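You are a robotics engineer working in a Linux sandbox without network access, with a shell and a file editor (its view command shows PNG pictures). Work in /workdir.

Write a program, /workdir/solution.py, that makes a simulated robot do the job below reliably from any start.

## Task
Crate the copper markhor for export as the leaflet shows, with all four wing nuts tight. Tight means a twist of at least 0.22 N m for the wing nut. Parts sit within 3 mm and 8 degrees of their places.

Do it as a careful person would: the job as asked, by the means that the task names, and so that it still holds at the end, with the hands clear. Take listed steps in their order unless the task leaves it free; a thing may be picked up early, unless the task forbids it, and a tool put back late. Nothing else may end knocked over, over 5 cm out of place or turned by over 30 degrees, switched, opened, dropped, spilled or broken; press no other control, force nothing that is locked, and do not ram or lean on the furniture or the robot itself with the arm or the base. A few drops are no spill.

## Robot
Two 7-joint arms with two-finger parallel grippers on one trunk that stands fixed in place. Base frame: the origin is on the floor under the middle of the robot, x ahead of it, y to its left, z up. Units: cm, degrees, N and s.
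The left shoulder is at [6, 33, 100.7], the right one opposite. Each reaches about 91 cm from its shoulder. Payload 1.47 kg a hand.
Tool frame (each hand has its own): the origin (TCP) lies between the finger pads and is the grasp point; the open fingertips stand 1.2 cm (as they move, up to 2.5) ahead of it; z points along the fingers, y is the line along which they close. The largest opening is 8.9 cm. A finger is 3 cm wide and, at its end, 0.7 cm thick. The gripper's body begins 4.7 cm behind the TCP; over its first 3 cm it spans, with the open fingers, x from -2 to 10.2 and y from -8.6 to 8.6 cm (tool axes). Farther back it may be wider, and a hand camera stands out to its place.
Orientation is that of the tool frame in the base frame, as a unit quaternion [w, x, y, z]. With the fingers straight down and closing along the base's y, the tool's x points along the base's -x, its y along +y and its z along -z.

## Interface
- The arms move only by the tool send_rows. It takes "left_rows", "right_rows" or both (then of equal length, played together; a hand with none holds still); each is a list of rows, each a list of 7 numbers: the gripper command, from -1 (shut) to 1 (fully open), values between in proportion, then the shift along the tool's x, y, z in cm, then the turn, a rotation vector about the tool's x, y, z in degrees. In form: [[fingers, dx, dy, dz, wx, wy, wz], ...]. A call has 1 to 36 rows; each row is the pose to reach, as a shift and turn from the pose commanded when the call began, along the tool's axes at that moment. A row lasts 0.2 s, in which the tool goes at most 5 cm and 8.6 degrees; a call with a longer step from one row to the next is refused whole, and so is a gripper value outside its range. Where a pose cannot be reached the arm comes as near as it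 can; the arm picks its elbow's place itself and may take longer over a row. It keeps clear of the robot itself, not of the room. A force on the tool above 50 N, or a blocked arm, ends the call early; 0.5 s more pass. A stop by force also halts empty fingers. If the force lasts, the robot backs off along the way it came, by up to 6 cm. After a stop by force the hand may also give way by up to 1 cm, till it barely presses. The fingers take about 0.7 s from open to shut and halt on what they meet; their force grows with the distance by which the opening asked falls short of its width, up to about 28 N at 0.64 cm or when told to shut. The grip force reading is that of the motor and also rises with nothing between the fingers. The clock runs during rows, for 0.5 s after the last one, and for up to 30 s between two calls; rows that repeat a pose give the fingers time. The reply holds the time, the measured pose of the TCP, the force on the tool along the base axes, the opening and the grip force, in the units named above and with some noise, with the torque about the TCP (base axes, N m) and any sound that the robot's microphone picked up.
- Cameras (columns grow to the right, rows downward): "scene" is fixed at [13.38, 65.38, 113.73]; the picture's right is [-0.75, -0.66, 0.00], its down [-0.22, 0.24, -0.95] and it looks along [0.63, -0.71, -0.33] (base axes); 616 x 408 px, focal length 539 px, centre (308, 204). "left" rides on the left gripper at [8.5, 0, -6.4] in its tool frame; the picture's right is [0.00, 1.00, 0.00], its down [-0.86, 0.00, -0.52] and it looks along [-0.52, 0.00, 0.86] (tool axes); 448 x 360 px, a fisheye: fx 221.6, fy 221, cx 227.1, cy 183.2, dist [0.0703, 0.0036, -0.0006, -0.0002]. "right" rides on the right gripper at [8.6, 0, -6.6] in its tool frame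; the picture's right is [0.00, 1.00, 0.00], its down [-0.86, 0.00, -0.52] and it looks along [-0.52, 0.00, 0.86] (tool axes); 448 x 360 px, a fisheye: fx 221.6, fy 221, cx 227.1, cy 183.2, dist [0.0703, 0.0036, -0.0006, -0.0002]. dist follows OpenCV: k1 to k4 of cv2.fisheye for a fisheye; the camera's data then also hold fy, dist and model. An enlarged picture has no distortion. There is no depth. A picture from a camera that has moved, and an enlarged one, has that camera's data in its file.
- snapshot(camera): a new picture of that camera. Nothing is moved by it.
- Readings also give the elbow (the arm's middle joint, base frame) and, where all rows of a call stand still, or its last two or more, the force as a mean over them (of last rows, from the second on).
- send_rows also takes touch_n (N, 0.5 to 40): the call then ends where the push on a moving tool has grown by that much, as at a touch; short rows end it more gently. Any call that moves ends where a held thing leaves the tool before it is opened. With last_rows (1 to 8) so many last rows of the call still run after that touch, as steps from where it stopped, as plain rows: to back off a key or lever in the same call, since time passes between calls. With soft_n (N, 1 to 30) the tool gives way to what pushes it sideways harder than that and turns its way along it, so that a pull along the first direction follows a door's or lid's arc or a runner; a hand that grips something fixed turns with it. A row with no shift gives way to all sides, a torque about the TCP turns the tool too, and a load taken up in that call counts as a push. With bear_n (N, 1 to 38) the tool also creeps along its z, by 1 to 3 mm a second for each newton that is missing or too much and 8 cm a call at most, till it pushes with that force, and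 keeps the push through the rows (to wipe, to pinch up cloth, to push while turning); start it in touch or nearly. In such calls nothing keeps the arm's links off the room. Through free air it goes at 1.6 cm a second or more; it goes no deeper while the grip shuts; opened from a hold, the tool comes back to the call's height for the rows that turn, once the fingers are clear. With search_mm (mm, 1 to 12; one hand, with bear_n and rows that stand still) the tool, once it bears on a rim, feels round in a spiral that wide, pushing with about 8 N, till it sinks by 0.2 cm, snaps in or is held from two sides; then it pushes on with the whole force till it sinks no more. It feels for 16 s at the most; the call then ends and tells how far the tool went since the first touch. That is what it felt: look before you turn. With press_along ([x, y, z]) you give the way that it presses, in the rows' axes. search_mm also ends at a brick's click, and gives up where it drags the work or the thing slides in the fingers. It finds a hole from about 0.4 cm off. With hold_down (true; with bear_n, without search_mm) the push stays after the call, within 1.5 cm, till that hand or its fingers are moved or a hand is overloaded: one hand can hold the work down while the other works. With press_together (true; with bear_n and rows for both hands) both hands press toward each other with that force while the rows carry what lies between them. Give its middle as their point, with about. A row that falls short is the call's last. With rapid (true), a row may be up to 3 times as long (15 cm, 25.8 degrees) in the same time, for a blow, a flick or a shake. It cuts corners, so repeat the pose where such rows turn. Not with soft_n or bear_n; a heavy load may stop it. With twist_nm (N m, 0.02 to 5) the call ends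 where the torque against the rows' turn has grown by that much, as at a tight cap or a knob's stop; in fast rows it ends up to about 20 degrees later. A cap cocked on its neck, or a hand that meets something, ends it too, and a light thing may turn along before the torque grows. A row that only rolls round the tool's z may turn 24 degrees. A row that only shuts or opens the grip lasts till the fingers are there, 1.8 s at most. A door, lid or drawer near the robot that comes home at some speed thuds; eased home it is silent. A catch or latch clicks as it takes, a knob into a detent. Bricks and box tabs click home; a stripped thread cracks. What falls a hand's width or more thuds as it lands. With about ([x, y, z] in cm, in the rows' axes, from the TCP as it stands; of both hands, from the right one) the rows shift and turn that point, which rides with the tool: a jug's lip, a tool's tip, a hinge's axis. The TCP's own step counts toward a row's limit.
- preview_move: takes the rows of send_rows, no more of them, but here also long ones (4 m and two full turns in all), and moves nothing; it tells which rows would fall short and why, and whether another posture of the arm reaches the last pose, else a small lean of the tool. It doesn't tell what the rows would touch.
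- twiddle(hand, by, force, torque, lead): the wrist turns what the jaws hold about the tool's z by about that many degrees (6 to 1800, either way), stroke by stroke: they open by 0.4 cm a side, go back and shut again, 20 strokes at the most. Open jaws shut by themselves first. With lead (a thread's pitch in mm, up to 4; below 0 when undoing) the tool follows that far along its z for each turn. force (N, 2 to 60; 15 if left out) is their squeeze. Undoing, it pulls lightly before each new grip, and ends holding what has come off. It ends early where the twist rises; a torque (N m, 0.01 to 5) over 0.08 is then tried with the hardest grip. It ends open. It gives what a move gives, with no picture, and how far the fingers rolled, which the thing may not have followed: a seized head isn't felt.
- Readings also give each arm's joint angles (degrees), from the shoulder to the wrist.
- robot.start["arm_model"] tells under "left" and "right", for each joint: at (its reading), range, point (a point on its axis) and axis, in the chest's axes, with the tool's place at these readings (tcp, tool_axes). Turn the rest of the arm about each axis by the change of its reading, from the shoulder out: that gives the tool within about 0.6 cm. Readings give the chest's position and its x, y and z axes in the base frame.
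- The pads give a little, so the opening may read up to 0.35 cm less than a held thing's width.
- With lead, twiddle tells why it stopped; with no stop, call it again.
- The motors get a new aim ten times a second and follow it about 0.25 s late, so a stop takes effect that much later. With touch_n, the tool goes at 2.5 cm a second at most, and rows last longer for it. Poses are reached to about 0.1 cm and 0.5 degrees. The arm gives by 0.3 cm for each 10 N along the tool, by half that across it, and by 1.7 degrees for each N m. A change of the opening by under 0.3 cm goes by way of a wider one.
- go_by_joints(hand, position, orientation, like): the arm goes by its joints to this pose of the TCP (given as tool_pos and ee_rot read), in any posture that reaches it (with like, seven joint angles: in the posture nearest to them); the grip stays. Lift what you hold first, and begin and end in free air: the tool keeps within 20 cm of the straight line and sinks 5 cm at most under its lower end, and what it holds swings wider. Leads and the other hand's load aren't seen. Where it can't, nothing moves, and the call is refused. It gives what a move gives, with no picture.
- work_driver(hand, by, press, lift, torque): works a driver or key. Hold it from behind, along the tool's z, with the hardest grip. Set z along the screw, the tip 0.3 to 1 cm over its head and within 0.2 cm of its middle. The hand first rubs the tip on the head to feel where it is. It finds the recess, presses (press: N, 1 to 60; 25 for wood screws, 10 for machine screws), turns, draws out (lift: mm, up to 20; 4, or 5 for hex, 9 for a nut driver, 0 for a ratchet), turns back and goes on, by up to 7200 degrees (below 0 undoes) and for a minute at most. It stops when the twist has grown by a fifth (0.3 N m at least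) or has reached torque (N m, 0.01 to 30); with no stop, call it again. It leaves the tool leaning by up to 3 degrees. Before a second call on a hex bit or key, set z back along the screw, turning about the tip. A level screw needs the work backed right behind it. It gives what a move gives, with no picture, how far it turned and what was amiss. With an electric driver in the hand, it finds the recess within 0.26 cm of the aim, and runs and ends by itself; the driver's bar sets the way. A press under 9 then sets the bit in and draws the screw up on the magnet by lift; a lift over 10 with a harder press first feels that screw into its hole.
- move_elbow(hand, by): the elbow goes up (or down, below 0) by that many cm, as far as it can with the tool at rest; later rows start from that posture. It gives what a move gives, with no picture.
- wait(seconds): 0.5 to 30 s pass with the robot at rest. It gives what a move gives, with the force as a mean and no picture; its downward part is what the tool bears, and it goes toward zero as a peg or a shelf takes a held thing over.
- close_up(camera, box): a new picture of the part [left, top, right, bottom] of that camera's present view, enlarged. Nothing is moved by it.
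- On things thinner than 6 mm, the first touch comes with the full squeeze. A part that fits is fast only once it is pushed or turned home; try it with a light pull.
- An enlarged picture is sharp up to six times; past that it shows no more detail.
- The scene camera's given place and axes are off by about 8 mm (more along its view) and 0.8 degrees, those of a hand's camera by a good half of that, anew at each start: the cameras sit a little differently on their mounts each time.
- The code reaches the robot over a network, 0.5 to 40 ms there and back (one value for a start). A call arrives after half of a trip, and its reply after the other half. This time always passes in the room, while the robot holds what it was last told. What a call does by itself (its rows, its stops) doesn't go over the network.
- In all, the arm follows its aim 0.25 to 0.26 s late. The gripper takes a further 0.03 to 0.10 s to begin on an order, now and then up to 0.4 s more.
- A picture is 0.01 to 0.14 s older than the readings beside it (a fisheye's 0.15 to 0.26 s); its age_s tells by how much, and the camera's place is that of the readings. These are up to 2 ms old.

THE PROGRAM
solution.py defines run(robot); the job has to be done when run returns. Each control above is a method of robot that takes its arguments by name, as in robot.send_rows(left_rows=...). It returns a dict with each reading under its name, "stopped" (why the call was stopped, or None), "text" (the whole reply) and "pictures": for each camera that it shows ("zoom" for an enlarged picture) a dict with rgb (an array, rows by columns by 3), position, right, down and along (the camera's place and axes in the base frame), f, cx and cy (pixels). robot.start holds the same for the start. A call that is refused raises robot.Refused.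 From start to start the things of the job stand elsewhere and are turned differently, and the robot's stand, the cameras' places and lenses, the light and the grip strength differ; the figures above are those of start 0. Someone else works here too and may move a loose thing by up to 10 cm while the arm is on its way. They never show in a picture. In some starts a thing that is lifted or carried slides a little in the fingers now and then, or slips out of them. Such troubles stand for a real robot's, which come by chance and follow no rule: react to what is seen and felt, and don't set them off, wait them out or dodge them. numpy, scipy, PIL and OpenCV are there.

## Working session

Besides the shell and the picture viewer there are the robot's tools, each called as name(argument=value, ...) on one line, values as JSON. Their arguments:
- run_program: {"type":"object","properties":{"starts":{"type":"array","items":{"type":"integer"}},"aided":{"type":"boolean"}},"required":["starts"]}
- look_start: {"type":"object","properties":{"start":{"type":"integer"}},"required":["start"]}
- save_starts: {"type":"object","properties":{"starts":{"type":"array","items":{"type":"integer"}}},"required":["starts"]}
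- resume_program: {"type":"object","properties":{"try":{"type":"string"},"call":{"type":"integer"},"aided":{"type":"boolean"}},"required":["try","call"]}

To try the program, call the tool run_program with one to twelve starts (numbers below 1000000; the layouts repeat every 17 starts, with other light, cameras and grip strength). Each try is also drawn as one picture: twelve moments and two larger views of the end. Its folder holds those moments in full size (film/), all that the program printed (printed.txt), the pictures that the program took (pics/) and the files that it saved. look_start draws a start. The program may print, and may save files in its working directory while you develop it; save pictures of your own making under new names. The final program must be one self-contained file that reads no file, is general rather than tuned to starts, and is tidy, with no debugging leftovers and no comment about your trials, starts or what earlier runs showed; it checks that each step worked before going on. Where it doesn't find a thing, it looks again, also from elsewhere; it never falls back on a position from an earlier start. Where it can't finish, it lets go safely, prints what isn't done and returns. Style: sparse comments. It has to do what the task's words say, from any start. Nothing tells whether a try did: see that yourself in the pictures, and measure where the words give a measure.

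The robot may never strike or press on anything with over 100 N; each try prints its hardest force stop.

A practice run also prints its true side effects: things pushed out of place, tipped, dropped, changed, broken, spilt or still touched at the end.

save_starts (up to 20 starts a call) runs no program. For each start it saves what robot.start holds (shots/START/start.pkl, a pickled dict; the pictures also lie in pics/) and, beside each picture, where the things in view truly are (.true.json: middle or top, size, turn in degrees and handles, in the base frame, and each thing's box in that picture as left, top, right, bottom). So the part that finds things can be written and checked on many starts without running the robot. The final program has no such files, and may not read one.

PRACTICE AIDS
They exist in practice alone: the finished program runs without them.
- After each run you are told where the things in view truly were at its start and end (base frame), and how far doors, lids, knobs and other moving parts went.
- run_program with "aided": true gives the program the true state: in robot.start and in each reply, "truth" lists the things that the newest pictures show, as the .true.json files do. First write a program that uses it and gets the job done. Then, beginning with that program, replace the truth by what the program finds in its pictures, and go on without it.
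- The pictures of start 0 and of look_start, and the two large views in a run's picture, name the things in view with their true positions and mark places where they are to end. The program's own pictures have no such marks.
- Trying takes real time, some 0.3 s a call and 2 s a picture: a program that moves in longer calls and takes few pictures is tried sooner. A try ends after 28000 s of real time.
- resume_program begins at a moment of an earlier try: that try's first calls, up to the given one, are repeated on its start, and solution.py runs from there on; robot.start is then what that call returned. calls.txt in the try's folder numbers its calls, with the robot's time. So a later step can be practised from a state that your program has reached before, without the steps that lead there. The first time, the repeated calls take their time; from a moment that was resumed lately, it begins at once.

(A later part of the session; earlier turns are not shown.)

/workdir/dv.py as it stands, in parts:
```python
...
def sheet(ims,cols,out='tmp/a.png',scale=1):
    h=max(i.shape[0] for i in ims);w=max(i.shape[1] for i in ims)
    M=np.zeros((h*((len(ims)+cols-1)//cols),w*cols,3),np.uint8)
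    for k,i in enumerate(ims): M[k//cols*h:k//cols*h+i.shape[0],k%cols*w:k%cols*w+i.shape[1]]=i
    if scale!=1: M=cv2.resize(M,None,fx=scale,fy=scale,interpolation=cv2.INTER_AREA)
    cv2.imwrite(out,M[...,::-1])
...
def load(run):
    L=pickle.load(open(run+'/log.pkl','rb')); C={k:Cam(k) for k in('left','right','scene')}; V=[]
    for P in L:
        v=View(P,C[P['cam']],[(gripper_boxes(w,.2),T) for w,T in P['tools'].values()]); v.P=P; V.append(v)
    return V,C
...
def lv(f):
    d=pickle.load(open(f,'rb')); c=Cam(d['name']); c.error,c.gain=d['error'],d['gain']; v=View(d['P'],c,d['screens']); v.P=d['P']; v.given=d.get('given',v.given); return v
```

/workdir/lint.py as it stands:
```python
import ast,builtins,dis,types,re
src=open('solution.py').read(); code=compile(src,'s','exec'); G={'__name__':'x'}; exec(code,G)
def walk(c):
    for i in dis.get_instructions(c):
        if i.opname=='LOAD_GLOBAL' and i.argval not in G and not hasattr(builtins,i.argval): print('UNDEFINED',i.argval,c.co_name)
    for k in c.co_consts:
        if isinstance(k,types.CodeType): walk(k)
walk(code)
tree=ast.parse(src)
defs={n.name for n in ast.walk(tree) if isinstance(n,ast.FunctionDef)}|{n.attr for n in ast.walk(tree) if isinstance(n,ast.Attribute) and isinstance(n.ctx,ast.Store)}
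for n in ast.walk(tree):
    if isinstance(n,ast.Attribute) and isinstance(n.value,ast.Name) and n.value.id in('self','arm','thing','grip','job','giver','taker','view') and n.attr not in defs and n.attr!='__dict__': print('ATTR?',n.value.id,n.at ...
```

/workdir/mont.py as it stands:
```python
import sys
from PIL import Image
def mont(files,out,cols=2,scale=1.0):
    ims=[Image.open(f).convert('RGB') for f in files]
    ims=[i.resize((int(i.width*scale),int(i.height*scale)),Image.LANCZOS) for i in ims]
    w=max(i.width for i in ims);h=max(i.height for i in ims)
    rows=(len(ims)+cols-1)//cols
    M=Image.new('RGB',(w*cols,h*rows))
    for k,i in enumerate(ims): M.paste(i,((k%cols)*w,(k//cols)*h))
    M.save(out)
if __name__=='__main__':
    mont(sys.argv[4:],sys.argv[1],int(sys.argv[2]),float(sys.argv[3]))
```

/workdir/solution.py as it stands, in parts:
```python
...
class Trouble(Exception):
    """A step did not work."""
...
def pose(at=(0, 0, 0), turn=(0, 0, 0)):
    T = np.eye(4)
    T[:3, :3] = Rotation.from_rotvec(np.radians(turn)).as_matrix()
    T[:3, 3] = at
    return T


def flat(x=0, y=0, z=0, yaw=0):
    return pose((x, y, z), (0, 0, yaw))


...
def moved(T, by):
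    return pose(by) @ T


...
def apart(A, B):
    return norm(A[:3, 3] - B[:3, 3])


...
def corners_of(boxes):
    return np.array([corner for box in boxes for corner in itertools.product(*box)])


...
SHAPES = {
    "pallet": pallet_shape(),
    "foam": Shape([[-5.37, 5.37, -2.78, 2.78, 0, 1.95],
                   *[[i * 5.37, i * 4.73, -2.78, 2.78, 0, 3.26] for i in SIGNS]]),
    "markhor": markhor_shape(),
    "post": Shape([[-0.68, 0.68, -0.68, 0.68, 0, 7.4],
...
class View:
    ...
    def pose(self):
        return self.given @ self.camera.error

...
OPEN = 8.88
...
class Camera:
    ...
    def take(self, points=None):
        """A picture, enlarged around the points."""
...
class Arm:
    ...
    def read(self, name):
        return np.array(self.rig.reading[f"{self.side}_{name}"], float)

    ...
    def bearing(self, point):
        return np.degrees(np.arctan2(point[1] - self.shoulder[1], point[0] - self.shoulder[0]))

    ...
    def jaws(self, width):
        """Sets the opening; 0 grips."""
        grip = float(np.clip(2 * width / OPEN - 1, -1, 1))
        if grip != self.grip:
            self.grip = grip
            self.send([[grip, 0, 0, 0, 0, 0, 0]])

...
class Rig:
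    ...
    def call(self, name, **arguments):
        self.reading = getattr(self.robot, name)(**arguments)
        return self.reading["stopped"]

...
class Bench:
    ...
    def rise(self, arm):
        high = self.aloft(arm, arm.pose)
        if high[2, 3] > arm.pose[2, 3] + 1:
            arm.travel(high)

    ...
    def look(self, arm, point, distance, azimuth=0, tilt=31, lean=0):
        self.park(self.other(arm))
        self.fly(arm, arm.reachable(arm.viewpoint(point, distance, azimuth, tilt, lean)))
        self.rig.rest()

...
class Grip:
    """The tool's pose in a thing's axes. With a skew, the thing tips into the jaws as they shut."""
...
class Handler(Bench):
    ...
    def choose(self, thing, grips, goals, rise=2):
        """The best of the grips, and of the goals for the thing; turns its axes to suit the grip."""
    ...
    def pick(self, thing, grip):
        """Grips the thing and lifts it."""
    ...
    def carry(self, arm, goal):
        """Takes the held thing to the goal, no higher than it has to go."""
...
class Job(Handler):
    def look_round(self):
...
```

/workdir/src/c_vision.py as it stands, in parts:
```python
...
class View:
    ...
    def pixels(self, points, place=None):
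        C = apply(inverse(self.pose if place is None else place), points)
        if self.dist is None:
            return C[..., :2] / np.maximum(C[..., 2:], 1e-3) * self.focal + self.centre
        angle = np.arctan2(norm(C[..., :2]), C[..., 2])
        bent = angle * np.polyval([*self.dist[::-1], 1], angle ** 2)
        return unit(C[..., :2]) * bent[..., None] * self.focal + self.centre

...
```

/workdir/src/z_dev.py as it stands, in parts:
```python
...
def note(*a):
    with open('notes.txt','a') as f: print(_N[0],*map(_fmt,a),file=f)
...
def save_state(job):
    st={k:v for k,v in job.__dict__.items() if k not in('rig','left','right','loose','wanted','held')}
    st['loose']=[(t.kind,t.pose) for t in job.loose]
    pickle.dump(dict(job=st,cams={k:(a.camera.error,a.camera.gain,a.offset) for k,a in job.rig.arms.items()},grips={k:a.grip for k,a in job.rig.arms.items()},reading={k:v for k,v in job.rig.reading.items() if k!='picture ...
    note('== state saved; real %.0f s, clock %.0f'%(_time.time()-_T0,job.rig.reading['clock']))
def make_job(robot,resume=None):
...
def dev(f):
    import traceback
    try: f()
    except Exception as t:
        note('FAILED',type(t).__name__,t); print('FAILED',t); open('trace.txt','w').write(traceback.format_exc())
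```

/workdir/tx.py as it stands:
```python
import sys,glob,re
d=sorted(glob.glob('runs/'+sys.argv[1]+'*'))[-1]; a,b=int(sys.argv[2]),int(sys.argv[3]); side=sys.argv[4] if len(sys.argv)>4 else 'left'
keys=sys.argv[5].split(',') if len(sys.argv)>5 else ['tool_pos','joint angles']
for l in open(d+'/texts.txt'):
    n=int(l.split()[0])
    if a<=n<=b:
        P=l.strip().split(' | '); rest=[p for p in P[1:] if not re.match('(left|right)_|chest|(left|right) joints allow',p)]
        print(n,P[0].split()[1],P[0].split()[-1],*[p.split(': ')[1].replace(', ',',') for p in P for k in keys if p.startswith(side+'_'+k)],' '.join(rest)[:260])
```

```bash
cd /workdir; awk '$1>=312 && $1<=350' runs/026_start2/notes.txt | grep -v found | cut -c1-140; python3 tx.py 026_start2 322 334 left "tool_pos,gripper_width,gripper_force"; echo; awk '$1>=305 && $1<=345' runs/026_start0/notes.txt | grep -v -E "found|crate" | cut -c1-140; python3 mont.py tmp/a.png 4 0.7 runs/026_start2/show/03{33,34,36}_*.jpg runs/026_start0/show/03{2,3}*long*.jpg
```

```text
313 gripped long slat 0.62 <0.03 0.02 0.09|0.0 0.3 -0.1> [1.80 0.20 -0.20]
314 carry [3.34 3.34 3.34 3.34 12.46 12.98]
319 crate right 0.85 <57.16 -5.07 74.00|-0.2 0.1 0.5>
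320 crate left 0.84 <57.31 -4.87 73.88|0.0 0.0 0.3>
322 held long slat 0.84 <0.19 -0.00 0.10|-2.1 -0.1 -0.1> 0.62
326 aim [0.01 0.00 0.45] [-0.24 -0.15 0.41]
328 down [0.00 -0.09 0.71] [-0.40 0.20 1.00]
329 felt [-0.25 0.08 -0.01] [2.30 0.00 1.80]
333 crate right 0.83 <56.87 -4.83 74.00|-0.2 0.1 1.2>
334 crate left 0.77 <57.01 -4.66 73.88|0.0 0.0 1.0>
336 held long slat 0.61 <0.33 -0.73 -1.42|-0.8 1.4 -1.1> 0.62
340 aim [-0.00 -0.04 0.43] [0.18 -0.29 0.02]
342 down [0.03 -0.09 0.07] [1.10 -1.10 -0.20]
346 crate right 0.80 <56.92 -4.64 73.97|-0.2 0.1 1.8>
347 crate left 0.72 <57.03 -4.47 73.83|0.0 0.0 1.8>
349 confirm long slat 0.42 <0.01 0.18 -0.10|-2.4 2.4 0.8>
349 == state saved; real 549 s, clock 432
349 choose short slat left <2.40 0.00 4.17|180.0 0.0 0.0> <57.32 -13.81 76.03|-0.0 -0.0 -178.2> 0.63
322 close_up own 
323 send_rows 389.0 [63.58,0.47,87.88] 0.62 27.0 
324 send_rows 389.9 [63.69,0.5,88.0] 0.62 27.1 
325 send_rows 390.9 [63.62,0.44,87.81] 0.62 27.0 
326 send_rows 392.0 [63.62,0.47,87.94] 0.62 27.5 
327 send_rows 395.9 [63.67,0.36,80.83] 0.62 27.1 stopped in row 7 (left hand): the force on the tool changed by as much as was asked; the commanded pose now lies on the row's line, as far along as the tool got
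328 send_rows 396.9 [63.66,0.36,80.83] 0.62 27.2 stopped in row 1 (left hand): the force on the tool changed by as much as was asked; the commanded pose now lies on the row's line, as far along as the tool got
329 send_rows 414.0 [63.41,0.44,80.82] 0.62 26.7 the left tool went since the first touch: [-0.22, 0.09, -0.01]
330 send_rows 415.9 [63.33,0.63,88.16] 0.62 27.2 
331 send_rows 416.9 [63.67,0.44,88.33] 0.62 27.2 
332 wait 417.9 [63.66,0.42,88.37] 0.62 26.8 
333 close_up own 
334 snapshot taken 

308 check long slat 1.00 <-0.09 -0.01 0.00|0.0 0.0 0.0>
312 gripped long slat 0.61 <0.06 -0.09 0.06|0.0 -0.2 -0.3> [1.30 0.20 -0.30]
313 carry [3.38 3.38 3.38 3.38 12.51 13.03]
321 held long slat 0.93 <0.21 -0.11 0.09|-1.3 -0.1 0.5> 0.61
322 aim [0.01 -0.02 0.39] [0.23 0.18 -0.09]
324 down [0.08 -0.02 0.61] [-1.60 -0.70 1.50]
325   ~ row 3 (left hand): it sank and bears again, or is held from two sides []
325 felt [0.23 0.25 -0.02] [0.80 -2.40 0.00]
332 held long slat 0.56 <-0.66 0.02 -0.37|2.1 5.9 0.3> 0.61
337 aim [-0.06 0.01 0.28] [0.04 0.44 -0.12]
339 down [-0.04 -0.09 -0.51] [-0.90 0.60 0.90]
```

View /workdir/tmp/a.png

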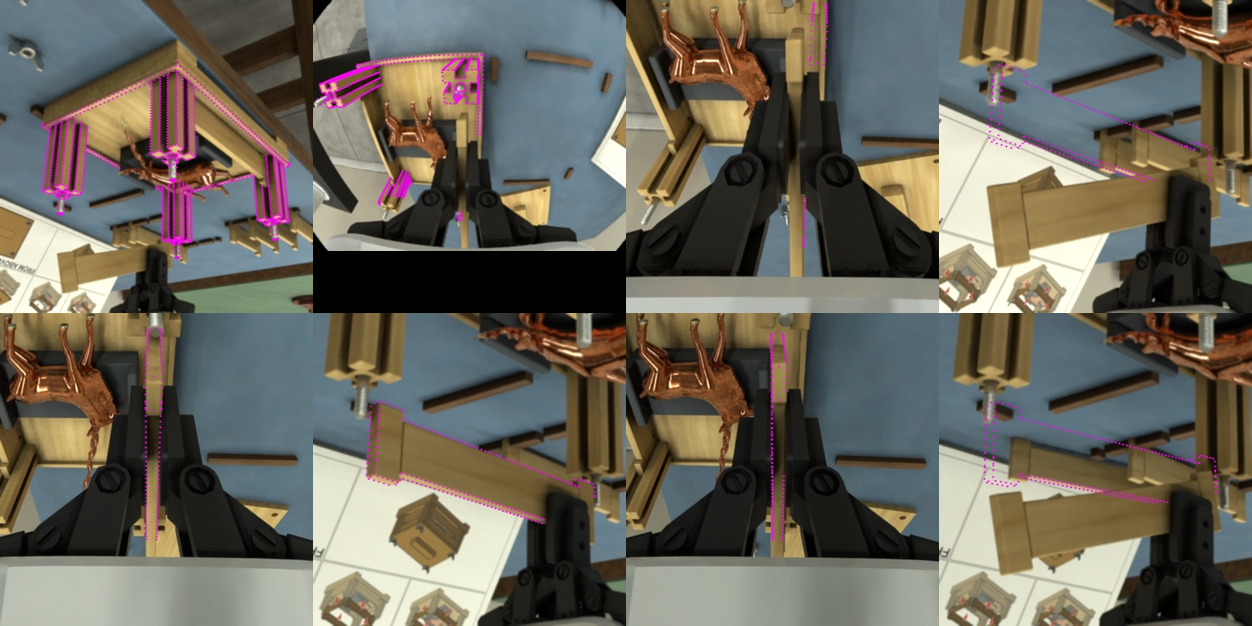

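```bash
cd /workdir; awk '$1>=577 && $1<=1086' runs/026_start5/notes.txt | grep -E "step|crate right|confirm|touch|TROUBLE|felt|stroke" | awk '/step/{printf "%.0f/%s ",$3,$4; next} /stroke/{printf "[z%s r%.0f t%s]",$5,$6,$13; next} {print "\n"$0}' | grep -v '^$' | cut -c1-700
```

```text
577 confirm lid 0.69 <0.17 0.23 0.52|0.2 1.9 -0.4>
594 crate right 0.56 <56.74 -5.06 74.36|0.0 0.0 -0.4>
600 touch [-0.05 -0.04 -0.62] 108.65 1.40 [-0.60 -0.10 1.50] [0.03 -0.02 -0.01]
[z-0.17] r-70 t0.02]][z-0.56] r-70 t0.04]][z-0.80] r-70 t0.02]][z-1.03] r-70 t-0.03]][z-0.97] r-70 t0.08]][z-0.89] r-71 t0.00]][z-1.01] r-70 t-0.01]][z-1.01] r-70 t0.00]][z-1.13] r-70 t0.00]][z-1.16] r-70 t0.01]][z-1.17] r-70 t0.01]][z-1.19] r-70 t0.00]][z-1.05] r-70 t-0.02]][z-1.07] r-70 t-0.01]][z-1.06] r-70 t-0.04]][z-1.06] r-70 t0.01]][z-1.00] r-70 t-0.01]][z-0.97] r-70 t-0.02]][z-1.07] r-70 t0.00]][z-1.12] r-70 t0.04]][z-1.16] r-70 t0.01]][z-1.02] r-70 t-0.03]][z-1.16] r-70 t0.00]][z-1.09] r-70 t-0.01]][z-1.18] r-70 t-0.04]][z-1.06] r-70 t0.01]][z-0.94] r-70 t0.04]][z-1.10] r-70 t-0.01]][z-1.10] r-70 t0.00]][z-1.12] r-70 t0.00]]
739 crate right 0.54 <54.84 -3.05 73.58|0.0 0.0 -7.7>
741 confirm wing nut 0.44 <-0.17 -0.20 -0.12|0.1 -2.9 0.2>
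746 TROUBLE the wing nut is not where it was
772 crate right 0.48 <53.50 -4.42 73.92|0.0 0.0 -6.9>
779 touch [0.03 0.00 -0.23] 111.45 1.40 [0.50 -1.30 0.60] [-0.01 0.02 -0.02]
780 touch [0.02 0.01 -0.23] 111.54 1.40 [1.30 -0.70 0.70] [-0.03 0.02 -0.02]
781 felt [0.22 0.12 0.02] [0.30 0.50 1.10]
[z-0.17] r-70 t-0.01]][z-0.24] r-70 t-0.02]][z-0.52] r-70 t0.03]][z-1.02] r-70 t-0.01]][z-0.98] r-71 t-0.03]][z-0.95] r-70 t0.01]][z-0.98] r-70 t0.00]][z-0.87] r-70 t-0.02]][z-0.85] r-70 t0.00]][z-0.88] r-70 t0.01]][z-0.82] r-70 t-0.01]][z-0.78] r-70 t0.01]][z-0.85] r-70 t0.00]][z-0.90] r-70 t0.00]][z-0.93] r-70 t0.02]][z-0.78] r-70 t0.02]][z-0.86] r-70 t0.01]][z-0.88] r-70 t-0.03]][z-0.96] r-70 t-0.01]][z-0.94] r-70 t0.03]][z-1.00] r-70 t-0.02]][z-0.96] r-70 t-0.01]][z-0.93] r-70 t-0.01]][z-0.85] r-70 t0.02]][z-0.88] r-71 t0.03]][z-0.90] r-70 t0.00]][z-0.92] r-70 t-0.04]][z-0.97] r-70 t0.01]][z-0.89] r-70 t0.02]][z-0.81] r-70 t-0.04]]
915 crate right 0.47 <52.88 -3.94 72.07|0.0 0.0 -9.9>
917 confirm wing nut 0.53 <0.06 0.21 0.38|-1.0 -0.3 0.9>
933 crate right 0.62 <54.23 -2.63 71.86|0.0 0.0 -10.3>
941 touch [0.25 -0.13 0.77] 107.53 1.41 [-1.70 -1.50 4.00] [0.07 0.04 0.04]
942 touch [0.26 -0.14 0.82] 107.54 1.41 [-1.30 -0.60 4.20] [0.02 0.02 0.06]
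943 felt [-0.07 -0.18 0.10] [1.20 0.70 2.90]
[z-0.75] r-70 t0.04]][z-1.42] r-70 t-0.01]][z-0.61] r-70 t-0.02]][z-0.90] r-70 t0.00]][z-0.93] r-70 t0.01]][z-0.83] r-70 t0.02]][z-0.85] r-70 t0.01]][z-0.77] r-70 t0.03]][z-0.86] r-70 t0.01]][z-0.86] r-70 t0.00]][z-0.99] r-70 t0.04]][z-0.98] r-70 t-0.02]][z-0.91] r-70 t0.01]][z-1.12] r-70 t0.01]][z-0.84] r-70 t0.02]][z-0.80] r-70 t-0.02]][z-0.77] r-70 t-0.01]][z-0.84] r-70 t0.02]][z-0.91] r-70 t-0.01]][z-0.84] r-70 t0.00]][z-0.80] r-70 t0.03]][z-0.97] r-70 t-0.02]][z-0.77] r-70 t0.00]][z-0.97] r-70 t0.00]][z-0.72] r-70 t0.00]][z-0.90] r-70 t-0.02]][z-0.98] r-70 t0.02]][z-0.94] r-71 t-0.01]][z-0.92] r-70 t-0.04]][z-0.80] r-70 t-0.01]]
1085 crate right 0.40 <57.13 -1.54 71.97|0.0 0.0 -14.0>
1085 TROUBLE the crate is not where it was
```

```bash
cd /workdir; awk '$1>=585 && $1<=741' runs/026_start5/notes.txt | grep -v step | cut -c1-150 | awk 'NR<22 || NR%4==0'; python3 mont.py tmp/a.png 4 0.7 runs/026_start5/show/0{593,594,596,738,739,741}_*.jpg
```

```text
587 gripped wing nut 1.40 <0.04 0.02 -0.06|0.2 0.3 0.3> [0.70 0.10 0.40]
588 carry [2.12 2.12 6.65 11.35 12.58 12.60]
593 crate left 0.69 <56.99 -5.23 74.07|-0.8 -0.5 0.6>
594 crate right 0.56 <56.74 -5.06 74.36|0.0 0.0 -0.4>
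596 held wing nut 0.84 <-0.06 0.04 0.05|-0.0 0.1 -1.0> 1.40
600 touch [-0.05 -0.04 -0.62] 108.65 1.40 [-0.60 -0.10 1.50] [0.03 -0.02 -0.01]
604 stroke [0.24 -0.16 -0.17] -69.59 0.34 [2.30 -1.70 2.40] [-0.06 -0.07 0.02]
609 stroke [-0.16 -0.12 -0.56] -70.03 0.34 [-1.90 -2.00 1.00] [-0.10 0.07 0.04]
614 stroke [0.10 0.14 -0.80] -70.24 0.32 [2.20 2.80 1.00] [0.04 -0.04 0.02]
619 stroke [0.06 0.02 -1.03] -70.13 0.27 [-1.10 0.30 -1.20] [0.07 0.05 -0.03]
623 stroke [0.07 0.02 -0.97] -70.08 0.32 [0.60 1.10 0.10] [0.02 -0.02 0.08]
627 stroke [-0.05 0.14 -0.89] -70.67 0.30 [0.10 1.50 3.80] [0.06 0.00 0.00]
632 stroke [0.00 0.07 -1.01] -70.06 0.33 [0.50 0.50 2.50] [-0.01 -0.02 -0.01]
636 stroke [-0.05 0.04 -1.01] -69.80 0.33 [-1.50 -0.90 3.10] [0.03 0.10 0.00]
640 stroke [0.05 -0.05 -1.13] -70.27 0.00 [-0.20 0.10 0.10] [0.00 0.02 0.00]
644 stroke [0.00 0.06 -1.16] -70.16 0.02 [0.50 0.30 0.50] [0.02 -0.02 0.01]
648 stroke [-0.01 0.05 -1.17] -70.20 0.02 [0.10 0.30 0.20] [0.00 -0.02 0.01]
652 stroke [-0.08 -0.01 -1.19] -70.37 0.00 [0.10 0.80 -0.80] [0.00 0.00 0.00]
656 stroke [0.02 0.11 -1.05] -70.35 0.00 [0.30 0.10 0.10] [0.02 0.01 -0.02]
661 stroke [0.02 0.08 -1.07] -70.06 0.00 [-0.30 -0.50 0.00] [0.00 -0.03 -0.01]
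665 stroke [0.09 0.04 -1.06] -70.14 0.00 [-0.10 0.60 1.00] [-0.01 0.01 -0.04]
677 stroke [0.01 -0.01 -0.97] -70.07 0.00 [-0.40 -0.40 -0.30] [0.02 0.03 -0.02]
695 stroke [-0.02 0.03 -1.02] -70.18 0.00 [-1.20 -0.90 0.10] [-0.01 0.00 -0.03]
712 stroke [0.07 -0.05 -1.06] -70.15 0.00 [-0.10 0.70 -0.10] [-0.02 -0.01 0.01]
730 stroke [-0.06 -0.04 -1.12] -70.23 0.00 [0.10 -0.40 0.50] [0.02 -0.05 0.00]
741 == state saved; real 1366 s, clock 1028
```

View /workdir/tmp/a.png

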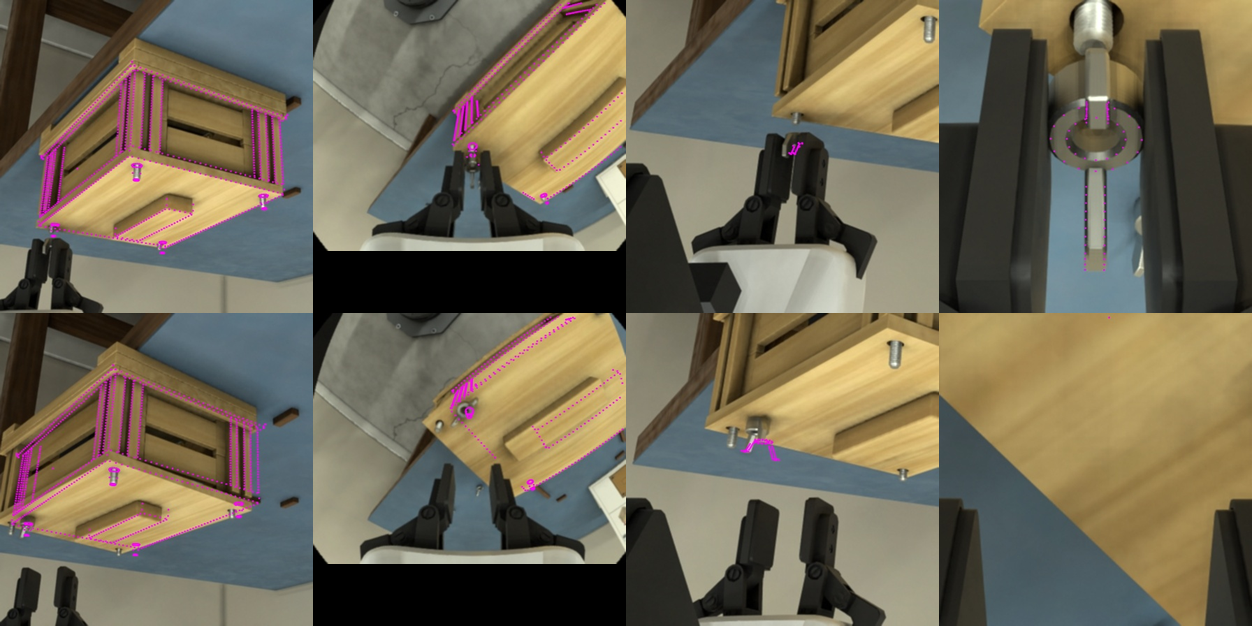

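```bash
cd /workdir; nproc; free -g | head -2; cat >> src/z_dev.py <<'EOF'
_DROP={'in':None,'p':0,'rng':np.random.default_rng(0),'left':0}
_send=Arm.send
def _send2(self,rows,**o):
    if _DROP['in'] is not None and _DROP.get('arm') is self:
        if self.grip>-1 or o: _DROP['in']=None
        elif _DROP['in']<len(rows):
            k=_DROP['in']; _DROP['in']=None; g=float(np.clip(2*(self.width+0.7)/OPEN-1,-1,1))
            rows=[list(r) for r in rows[:k+4]]
            for r in rows[k:]: r[0]=g
            self.rig.call('send_rows',**{f'{self.side}_rows':rows}); self.rig.call('send_rows',**{f'{self.side}_rows':[[g]+[0]*6]*2})
            note('FORCED DROP',self.pose); raise Trouble(f"something slipped out of the {self.side} hand")
        else: _DROP['in']-=len(rows)
    return _send(self,rows,**o)
Arm.send=_send2
def seed_of(robot): return int(robot.start['pictures']['scene']['rgb'].sum())
EOF
cat > src/x_drop.py <<'EOF'
def experiment(job,robot):
    rng=np.random.default_rng(seed_of(robot)); job.look_round(); log=[]
    def drop(kind,arm,grips,target):
        for thing in sorted([t for t in job.loose if t.kind==kind],key=lambda t:apart(t.pose,job.crate)):
            try:
                grip,goal=job.choose(thing,grips,[moved(flat(*target,job.table+12,y),rng.normal(0,2,3)*[1,1,0]) for y in (0,90,180,270)])
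                job.pick(thing,grip); _DROP.update(arm=arm); _DROP['in']=int(rng.integers(0,14)); job.carry(arm,goal); arm.jaws(OPEN)
            except Trouble as t: note('T',t)
            _DROP['in']=None; job.held=None; job.loose.remove(thing); arm.jaws(4); job.rise(arm)
    x,y=job.crate[:2,3]
    drop('wing nut',job.right,[Grip(job.right,(0,0,0.35),1.41)],(x-17,y-14))
    if rng.random()<.5: drop('post',job.left,[Grip(job.left,(0,0,5.2),2.58,t,t/200) for t in (0,8,15,22,30)],(x-16,y+15))
    for kind in 'short slat','long slat':
        half=SHAPES[kind].bounds[1,0]
        drop(kind,job.left,[Grip(job.left,(half-3.2,0,1.7),0.59,0,abs(lean)/50,1.4+abs(lean)/40,skew=pose((0,0,2.4),(lean,0,0))@pose((0,0,-2.4))) for lean in range(-48,49,4)],(x-15,y+18))
    for arm,(cx,cy),half in (job.left,(x-5,y+27),(22,20)),(job.right,(x-10,y-24),(20,20)):
        truth={}
        for dx,dy in (-0.45, 0.2), (0.35, 0.2), (0, -0.45), (0, 0.7), (-0.7, -0.5), (0.6, -0.5):
            job.look(arm,(cx+dx*half[0],cy+arm.sign*dy*half[1],job.table),36); arm.camera.take(); log.append(('wide',arm.side,_N[0]))
            for t in job.rig.robot.truth: truth[t['name']]=t
        for name,t in truth.items():
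            c=np.array(t.get('centre',t.get('middle')))
            log.append(('truth',t))
            if ('nut' in name)==(arm is job.right) and ('nut' in name or (('post' in name or 'slat' in name) and rng.random()<.4)) and c[2]>70:
                r=2.5 if 'nut' in name else 5 if 'post' in name else 9
                for az,tilt,lean in (0,31,0),(0,60,0),(40*arm.sign,35,25*arm.sign):
                    try: job.look(arm,c,24,arm.bearing(c)+az,tilt,lean); arm.camera.take(c+corners_of([[[-r,r],[-r,r],[-1,1]]])); log.append(('zoom',name,_N[0]))
                    except Trouble as e: note('T',e)
    pickle.dump(log,open('log.pkl','wb')); save_state(job)
EOF
python3 - <<'EOF'
import json,glob
f=glob.glob('/workdir/shots/0/pics/*right*.true.json')[0]; d=json.load(open(f)); print(str(d)[:900])
EOF
cat src/[a-h]_*.py src/z_dev.py src/x_drop.py > solution.py; cat >> solution.py <<'EOF'
def run(robot):
    job=make_job(robot); note(os.getcwd()); dev(lambda: experiment(job,robot))
EOF
python3 lint.py
```

```text
2
               total        used        free      shared  buff/cache   available
Mem:               3           0           3           0           0           3
{'time_s': 0.0, 'things': [{'name': 'foam bed', 'centre': [59.7, 5.6, 75.6], 'size': [5.6, 10.8, 3.3], 'yaw': -99.0, 'tilt': 0, 'foot_top_z': [74.0, 77.3], 'box': [291, 170, 344, 230]}, {'name': 'copper markhor miniature', 'centre': [60.2, -9.6, 76.0], 'size': [8.6, 5.9, 14.9], 'yaw': 9.0, 'tilt': 83, 'foot_top_z': [72.1, 79.8], 'box': [194, 181, 277, 229]}, {'name': 'grooved post', 'centre': [55.4, 22.3, 77.7], 'size': [2.6, 2.6, 7.4], 'yaw': -68.0, 'tilt': 0, 'foot_top_z': [74.0, 81.4], 'box': [386, 170, 421, 206]}, {'name': 'grooved post', 'centre': [67.2, 19.1, 77.7], 'size': [2.6, 2.6, 7.4], 'yaw': -64.0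, 'tilt': 0, 'foot_top_z': [74.0, 81.4], 'box': [354, 216, 386, 255]}, {'name': 'grooved post', 'centre': [69.4, 13.8, 77.7], 'size': [2.6, 2.6, 7.4], 'yaw': -74.0, 'tilt': 0, 'foot_top_z': [74.0, 81.4], 'box': [339, 226, 361, 256]}, {'name': 'grooved post', 'centre': [57.6, 12.8, 77
```

```bash
cd /workdir; python3 - <<'EOF'
s=open('src/x_drop.py').read()
s=s.replace("truth[t['name']]=t","truth[t['name']+str(np.round(t['centre']))]=t")
open('src/x_drop.py','w').write(s)
EOF
cat src/[a-h]_*.py src/z_dev.py src/x_drop.py > solution.py; cat >> solution.py <<'EOF'
def run(robot):
    job=make_job(robot); note(os.getcwd()); dev(lambda: experiment(job,robot))
EOF
python3 lint.py
```

```text
(no output)
```

run_program(starts=[0,3,4,5,6], aided=true)

```text
start 0: the program ran to its end; ended at 543 s after 440 calls; force stops 0; side effects: none; picture: runs/027_start0/film.png
truly, at the start (base frame, cm): foam bed middle [59.7, 5.6, 75.6], turned -99.0 degrees; copper markhor miniature middle [60.2, -9.6, 76.0], turned 9.0 degrees; grooved post middle [55.4, 22.3, 77.7], turned -68.0 degrees; grooved post middle [67.2, 19.1, 77.7], turned -64.0 degrees; grooved post middle [69.4, 13.8, 77.7], turned -74.0 degrees; grooved post middle [57.6, 12.8, 77.7], turned -64.0 degrees; long slat middle [73.5, 25.0, 75.8], turned -90.0 degrees; long slat middle [77.0, 25.0, 75.8], turned -90.0 degrees; long slat middle [80.5, 25.0, 75.8], turned -90.0 degrees; long slat middle [86.1, 18.8, 75.8], turned -73.0 degrees; short slat middle [56.0, 31.5, 75.8], turned -90.0 degrees; short slat middle [59.5, 31.5, 75.8], turned -90.0 degrees; short slat middle [63.0, 31.5, 75.8], turned -90.0 degrees; short slat middle [66.5, 31.5, 75.8], turned -90.0 degrees; crate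 lid middle [72.8, -35.5, 75.2], turned -99.0 degrees; wing nut middle [61.1, -23.6, 74.9], turned -92.0 degrees
truly, at the end (base frame, cm): foam bed middle [59.7, 5.6, 75.6], turned -99.0 degrees; copper markhor miniature middle [60.2, -9.6, 76.0], turned 9.0 degrees; grooved post middle [63.7, 19.2, 75.3], turned -46.0 degrees; grooved post middle [62.7, 14.2, 75.3], turned -69.0 degrees; grooved post middle [50.5, 14.2, 75.3], turned -143.0 degrees; grooved post middle [57.4, 10.4, 77.7], turned -14.0 degrees; long slat middle [73.5, 24.7, 75.8], turned -90.0 degrees; long slat middle [77.3, 25.5, 75.8], turned -90.0 degrees; long slat middle [75.7, 18.9, 76.1], turned -91.0 degrees; long slat middle [86.7, 19.4, 74.3], turned -81.0 degrees; short slat middle [55.7, 31.5, 75.8], turned -90.0 degrees; short slat middle [58.0, 26.6, 75.3], turned -104.0 degrees; short slat middle [62.9, 21.7, 77.1], turned -77.0 degrees; short slat middle [60.4, 21.0, 76.1], turned -41.0 degrees; crate lid middle [72.8, -35.5, 75.2], turned -99.0 degrees; wing nut middle [60.9, -23.5, 74.9], turned -93.0 degrees

start 3: the program ran to its end; ended at 477 s after 379 calls; force stops 0; side effects: none; picture: runs/027_start3/film.png
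truly, at the start (base frame, cm): foam bed middle [58.9, 4.8, 75.6], turned -93.0 degrees; copper markhor miniature middle [59.9, -8.1, 76.0], turned 0.0 degrees; grooved post middle [55.9, 20.4, 77.7], turned -98.0 degrees; grooved post middle [62.3, 19.8, 77.7], turned -122.0 degrees; grooved post middle [54.2, 14.6, 77.7], turned -51.0 degrees; grooved post middle [62.8, 11.0, 77.7], turned -103.0 degrees; long slat middle [69.7, 19.8, 75.8], turned -90.0 degrees; long slat middle [86.6, 16.3, 75.8], turned -90.0 degrees; long slat middle [76.7, 28.7, 75.8], turned -95.0 degrees; long slat middle [91.0, 18.0, 75.8], turned -105.0 degrees; short slat middle [56.0, 31.5, 75.8], turned -90.0 degrees; short slat middle [59.5, 31.5, 75.8], turned -90.0 degrees; short slat middle [63.0, 31.5, 75.8], turned -90.0 degrees; short slat middle [66.5, 31.5, 75.8], turned -90.0 degrees; crate lid middle [86.8, -31.3, 75.2], turned -88.0 degrees; wing nut middle [71.3, -20.6, 74.9], turned -102.0 degrees
truly, at the end (base frame, cm): foam bed middle [59.0, 4.5, 75.6], turned -96.0 degrees; copper markhor miniature middle [59.9, -8.1, 76.0], turned 0.0 degrees; grooved post middle [59.4, 16.3, 75.3], turned 90.0 degrees; grooved post middle [66.6, 17.5, 75.3], turned -171.0 degrees; grooved post middle [50.8, 10.4, 75.3], turned -7.0 degrees; grooved post middle [60.2, 8.6, 77.7], turned -96.0 degrees; long slat middle [69.7, 19.9, 74.3], turned -98.0 degrees; long slat middle [82.5, 16.7, 75.1], turned -84.0 degrees; long slat middle [74.0, 22.7, 74.8], turned -103.0 degrees; long slat middle [80.5, 13.9, 75.4], turned -171.0 degrees; short slat middle [56.9, 22.8, 74.3], turned -33.0 degrees; short slat middle [65.1, 12.8, 76.4], turned -87.0 degrees; short slat middle [63.0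, 31.5, 75.8], turned -90.0 degrees; short slat middle [65.4, 23.2, 75.9], turned -102.0 degrees; crate lid middle [86.8, -31.3, 75.2], turned -88.0 degrees; wing nut middle [60.8, -21.3, 74.9], turned -151.0 degrees

start 4: the program ran to its end; ended at 472 s after 378 calls; force stops 0; side effects: none; picture: runs/027_start4/film.png
truly, at the start (base frame, cm): foam bed middle [56.7, 8.8, 75.6], turned -85.0 degrees; copper markhor miniature middle [55.9, -10.6, 76.0], turned -1.0 degrees; grooved post middle [56.3, 19.8, 77.7], turned -80.0 degrees; grooved post middle [63.1, 22.5, 77.7], turned -107.0 degrees; grooved post middle [70.0, 11.5, 77.7], turned -121.0 degrees; grooved post middle [65.3, 17.0, 77.7], turned -82.0 degrees; long slat middle [71.3, 27.9, 75.8], turned -77.0 degrees; long slat middle [90.6, 12.7, 75.8], turned -114.0 degrees; long slat middle [77.5, 27.2, 75.8], turned -85.0 degrees; long slat middle [84.1, 23.9, 75.8], turned -90.0 degrees; short slat middle [56.0, 31.5, 75.8], turned -90.0 degrees; short slat middle [59.5, 31.5, 75.8], turned -90.0 degrees; short slat middle [63.0, 31.5, 75.8], turned -90.0 degrees; short slat middle [66.5, 31.5, 75.8], turned -90.0 degrees; crate lid middle [74.0, -33.8, 75.2], turned -95.0 degrees; wing nut middle [57.0, -26.5, 74.9], turned -93.0 degrees
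truly, at the end (base frame, cm): foam bed middle [56.7, 8.4, 75.6], turned -87.0 degrees; copper markhor miniature middle [55.9, -10.6, 76.0], turned -1.0 degrees; grooved post middle [67.6, 10.8, 75.3], turned 100.0 degrees; grooved post middle [58.5, 9.7, 77.2], turned -88.0 degrees; grooved post middle [62.2, 14.7, 75.3], turned 116.0 degrees; grooved post middle [63.0, 18.4, 77.1], turned -66.0 degrees; long slat middle [71.1, 27.9, 74.3], turned -85.0 degrees; long slat middle [91.8, 10.6, 74.3], turned -124.0 degrees; long slat middle [67.2, 16.1, 76.3], turned -122.0 degrees; long slat middle [71.5, 16.7, 76.1], turned -121.0 degrees; short slat middle [58.0, 24.0, 76.0], turned -66.0 degrees; short slat middle [59.5, 31.4, 75.8], turned -90.0 degrees; short slat middle [55.5, 19.6, 75.7], turned -46.0 degrees; short slat middle [67.0, 28.6, 74.9], turned -86.0 degrees; crate lid middle [74.0, -33.8, 75.2], turned -95.0 degrees; wing nut middle [57.3, -25.0, 74.9], turned -94.0 degrees

start 5: the program ran to its end; ended at 491 s after 397 calls; force stops 0; side effects: none; picture: runs/027_start5/film.png
truly, at the start (base frame, cm): foam bed middle [57.2, 6.2, 75.6], turned -102.0 degrees; copper markhor miniature middle [57.0, -11.3, 76.0], turned 11.0 degrees; grooved post middle [55.2, 21.8, 77.7], turned -93.0 degrees; grooved post middle [63.1, 19.2, 77.7], turned -105.0 degrees; grooved post middle [54.9, 17.4, 77.7], turned -103.0 degrees; grooved post middle [72.9, 10.2, 77.7], turned -95.0 degrees; long slat middle [71.8, 22.0, 75.8], turned -111.0 degrees; long slat middle [77.0, 25.0, 75.8], turned -90.0 degrees; long slat middle [80.5, 25.0, 75.8], turned -90.0 degrees; long slat middle [84.0, 25.0, 75.8], turned -90.0 degrees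; short slat middle [56.0, 31.5, 75.8], turned -90.0 degrees; short slat middle [59.5, 31.5, 75.8], turned -90.0 degrees; short slat middle [63.0, 31.5, 75.8], turned -90.0 degrees; short slat middle [66.5, 31.5, 75.8], turned -90.0 degrees; crate lid middle [76.1, -31.5, 75.2], turned -84.0 degrees; wing nut middle [63.5, -26.0, 74.9], turned -71.0 degrees
truly, at the end (base frame, cm): foam bed middle [57.2, 6.2, 75.6], turned -102.0 degrees; copper markhor miniature middle [57.0, -11.3, 76.0], turned 11.0 degrees; grooved post middle [55.2, 21.8, 77.7], turned -93.0 degrees; grooved post middle [63.1, 19.2, 77.7], turned -105.0 degrees; grooved post middle [54.9, 17.4, 77.7], turned -103.0 degrees; grooved post middle [72.9, 10.2, 77.7], turned -95.0 degrees; long slat middle [70.3, 21.7, 74.3], turned -103.0 degrees; long slat middle [74.2, 22.3, 75.0], turned -91.0 degrees; long slat middle [77.2, 21.2, 75.2], turned -97.0 degrees; long slat middle [68.2, 18.9, 75.1], turned -126.0 degrees; short slat middle [53.1, 30.7, 74.7], turned -94.0 degrees; short slat middle [58.7, 25.8, 75.1], turned -90.0 degrees; short slat middle [63.0, 29.4, 76.1], turned -89.0 degrees; short slat middle [63.0, 23.2, 74.3], turned -6.0 degrees; crate lid middle [76.1, -31.5, 75.2], turned -84.0 degrees; wing nut middle [65.2, -25.6, 74.7], turned -72.0 degrees

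start 6: the program ran to its end; ended at 493 s after 375 calls; force stops 0; side effects: none; picture: runs/027_start6/film.png
truly, at the start (base frame, cm): foam bed middle [57.8, 5.7, 75.6], turned -85.0 degrees; copper markhor miniature middle [59.3, -12.6, 76.0], turned 8.0 degrees; grooved post middle [53.8, 18.7, 77.7], turned -113.0 degrees; grooved post middle [52.6, 13.8, 77.7], turned -78.0 degrees; grooved post middle [68.5, 19.8, 77.7], turned -98.0 degrees; grooved post middle [66.0, 13.4, 77.7], turned -87.0 degrees; long slat middle [72.0, 22.5, 75.8], turned -91.0 degrees; long slat middle [87.9, 24.6, 75.8], turned -83.0 degrees; long slat middle [76.3, 26.8, 75.8], turned -96.0 degrees; long slat middle [92.5, 24.2, 75.8], turned -100.0 degrees; short slat middle [56.0, 31.5, 75.8], turned -90.0 degrees; short slat middle [59.5, 31.5, 75.8], turned -90.0 degrees; short slat middle [63.0, 31.5, 75.8], turned -90.0 degrees; short slat middle [66.5, 31.5, 75.8], turned -90.0 degrees; crate lid middle [73.4, -37.1, 75.2], turned -96.0 degrees; wing nut middle [58.7, -26.1, 74.9], turned -63.0 degrees
truly, at the end (base frame, cm): foam bed middle [58.5, 2.4, 75.6], turned -90.0 degrees; copper markhor miniature middle [59.3, -12.6, 76.0], turned 8.0 degrees; grooved post middle [63.6, 8.5, 75.3], turned -70.0 degrees; grooved post middle [50.4, 7.4, 75.3], turned -17.0 degrees; grooved post middle [68.1, 19.9, 77.7], turned -90.0 degrees; grooved post middle [58.1, 9.1, 75.3], turned 19.0 degrees; long slat middle [71.2, 22.6, 74.3], turned -93.0 degrees; long slat middle [87.0, 24.9, 74.7], turned -83.0 degrees; long slat middle [68.0, 14.3, 75.9], turned -150.0 degrees; long slat middle [94.0, 23.4, 74.3], turned -97.0 degrees; short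 slat middle [58.5, 30.0, 75.0], turned -94.0 degrees; short slat middle [62.2, 16.8, 75.0], turned -30.0 degrees; short slat middle [61.3, 16.7, 74.3], turned -40.0 degrees; short slat middle [63.5, 20.9, 74.7], turned -56.0 degrees; crate lid middle [73.4, -37.1, 75.2], turned -96.0 degrees; wing nut middle [57.5, -19.0, 74.9], turned -62.0 degrees
```

```bash
cd /workdir; head -1 runs/027_start0/notes.txt; python3 - <<'EOF'
exec(open('dv.py').read())
ims=[]; ims2=[]
for s in 0,3,4,5,6:
    d=f'runs/027_start{s}'; L=pickle.load(open(d+'/log.pkl','rb'))
    W=[l for l in L if l[0]=='wide']; ims.append(lv(f'{d}/views/{W[2][2]:04d}.pkl').P['rgb'])
    seen=[]
    for l in L:
        if l[0]=='truth' and ('nut' in l[1]['name'] or 'post' in l[1]['name']) and l[1]['centre'] not in seen: seen.append(l[1]['centre']); print(s,l[1]['name'][:4],l[1]['centre'],l[1]['tilt'],end='; ')
    print()
    Z=[l for l in L if l[0]=='zoom' and 'nut' in l[1]]
    for l in Z[1::3]: ims2.append(cv2.resize(lv(f'{d}/views/{l[2]:04d}.pkl').P['rgb'],(224,224),interpolation=cv2.INTER_AREA))
sheet(ims,3,'tmp/a.png'); sheet(ims2,6,'tmp/b.png')
EOF
```

```text
0 /workdir/runs/027_start0
0 groo [63.7, 19.2, 75.3] 90; 0 groo [62.7, 14.2, 75.3] 90; 0 groo [50.5, 14.2, 75.3] 90; 0 groo [57.4, 10.4, 77.7] 0; 0 wing [60.9, -23.5, 74.9] 0; 
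3 groo [59.4, 16.3, 75.3] 90; 3 groo [66.6, 17.5, 75.3] 90; 3 groo [50.8, 10.4, 75.3] 90; 3 groo [60.2, 8.6, 77.7] 0; 3 wing [60.8, -21.3, 74.9] 0; 
4 groo [67.6, 10.8, 75.3] 90; 4 groo [58.5, 9.7, 77.2] 90; 4 groo [62.2, 14.7, 75.3] 90; 4 groo [63.0, 18.4, 77.1] 58; 4 wing [57.3, -25.0, 74.9] 0; 
5 groo [55.2, 21.8, 77.7] 0; 5 groo [63.1, 19.2, 77.7] 0; 5 groo [54.9, 17.4, 77.7] 0; 5 groo [72.9, 10.2, 77.7] 0; 5 wing [65.2, -25.6, 74.7] 90; 
6 groo [63.6, 8.5, 75.3] 90; 6 groo [50.4, 7.4, 75.3] 90; 6 groo [68.1, 19.9, 77.7] 0; 6 groo [58.1, 9.1, 75.3] 90; 6 wing [57.5, -19.0, 74.9] 0; 
```

View /workdir/tmp/a.png

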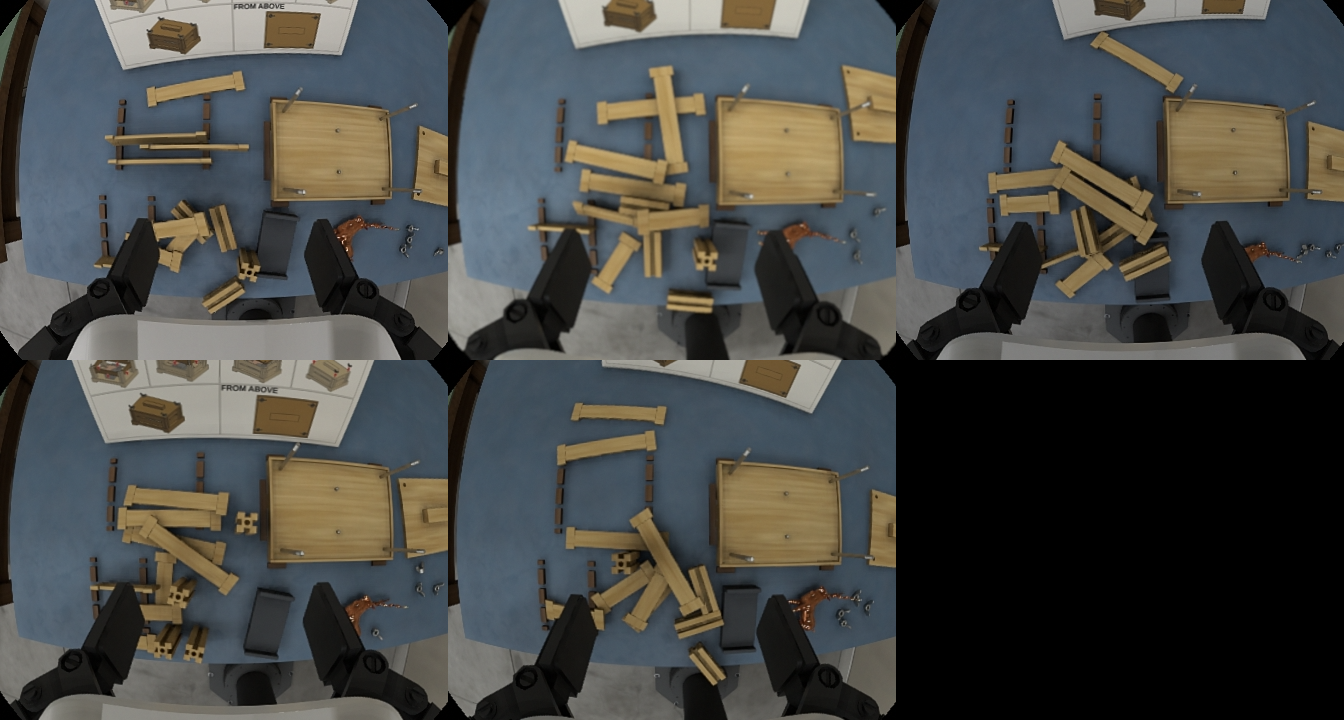

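View /workdir/tmp/b.png

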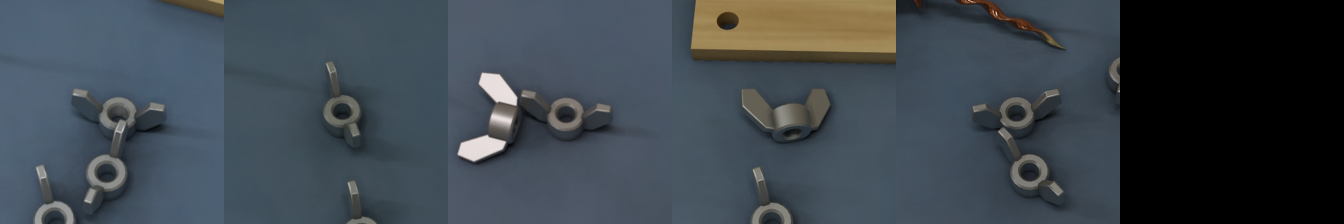

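```bash
cd /workdir; python3 - <<'EOF'
exec(open('dv.py').read())
ims=[]; ims2=[]
for s in 0,3,4,5,6:
    d=f'runs/027_start{s}'; L=pickle.load(open(d+'/log.pkl','rb'))
    W=[l for l in L if l[0]=='wide' and l[1]=='right']; v=lv(f'{d}/views/{W[0][2]:04d}.pkl')
    u=v.pixels(np.array([60,-25,74.])).astype(int); ims.append(cv2.resize(v.P['rgb'][max(u[1]-65,0):u[1]+65,max(u[0]-75,0):u[0]+75],None,fx=3,fy=3,interpolation=cv2.INTER_CUBIC))
    if s in (4,5):
        for l in [l for l in L if l[0]=='zoom' and 'nut' in l[1]]: ims2.append(lv(f'{d}/views/{l[2]:04d}.pkl').P['rgb']); print(s,l)
sheet(ims,3,'tmp/a.png'); sheet(ims2,3,'tmp/b.png')
EOF
grep -h -E "FORCED" runs/027_start[45]/notes.txt | head -4;  grep -h -E "FORCED" runs/027_start5/notes.txt | head -4
```

```text
4 ('zoom', 'wing nut[ 57. -25.  75.]', 368)
4 ('zoom', 'wing nut[ 57. -25.  75.]', 373)
4 ('zoom', 'wing nut[ 57. -25.  75.]', 378)
5 ('zoom', 'wing nut[ 65. -26.  75.]', 385)
5 ('zoom', 'wing nut[ 65. -26.  75.]', 390)
5 ('zoom', 'wing nut[ 65. -26.  75.]', 395)
77 FORCED DROP <56.73 -17.80 88.65|179.7 0.0 -0.2>
90 FORCED DROP <57.58 -22.45 78.80|-148.3 -101.8 -0.5>
103 FORCED DROP <56.55 -26.86 78.95|168.3 63.5 -0.2>
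117 FORCED DROP <55.80 -28.77 78.86|-176.2 35.4 -0.4>
76 FORCED DROP <61.45 -24.27 78.91|154.4 -92.3 -0.2>
89 FORCED DROP <58.51 -18.38 83.04|177.8 28.2 0.4>
102 FORCED DROP <59.80 -20.20 83.10|179.9 6.3 -0.2>
115 FORCED DROP <60.37 -23.06 79.45|177.9 -27.0 0.5>
```

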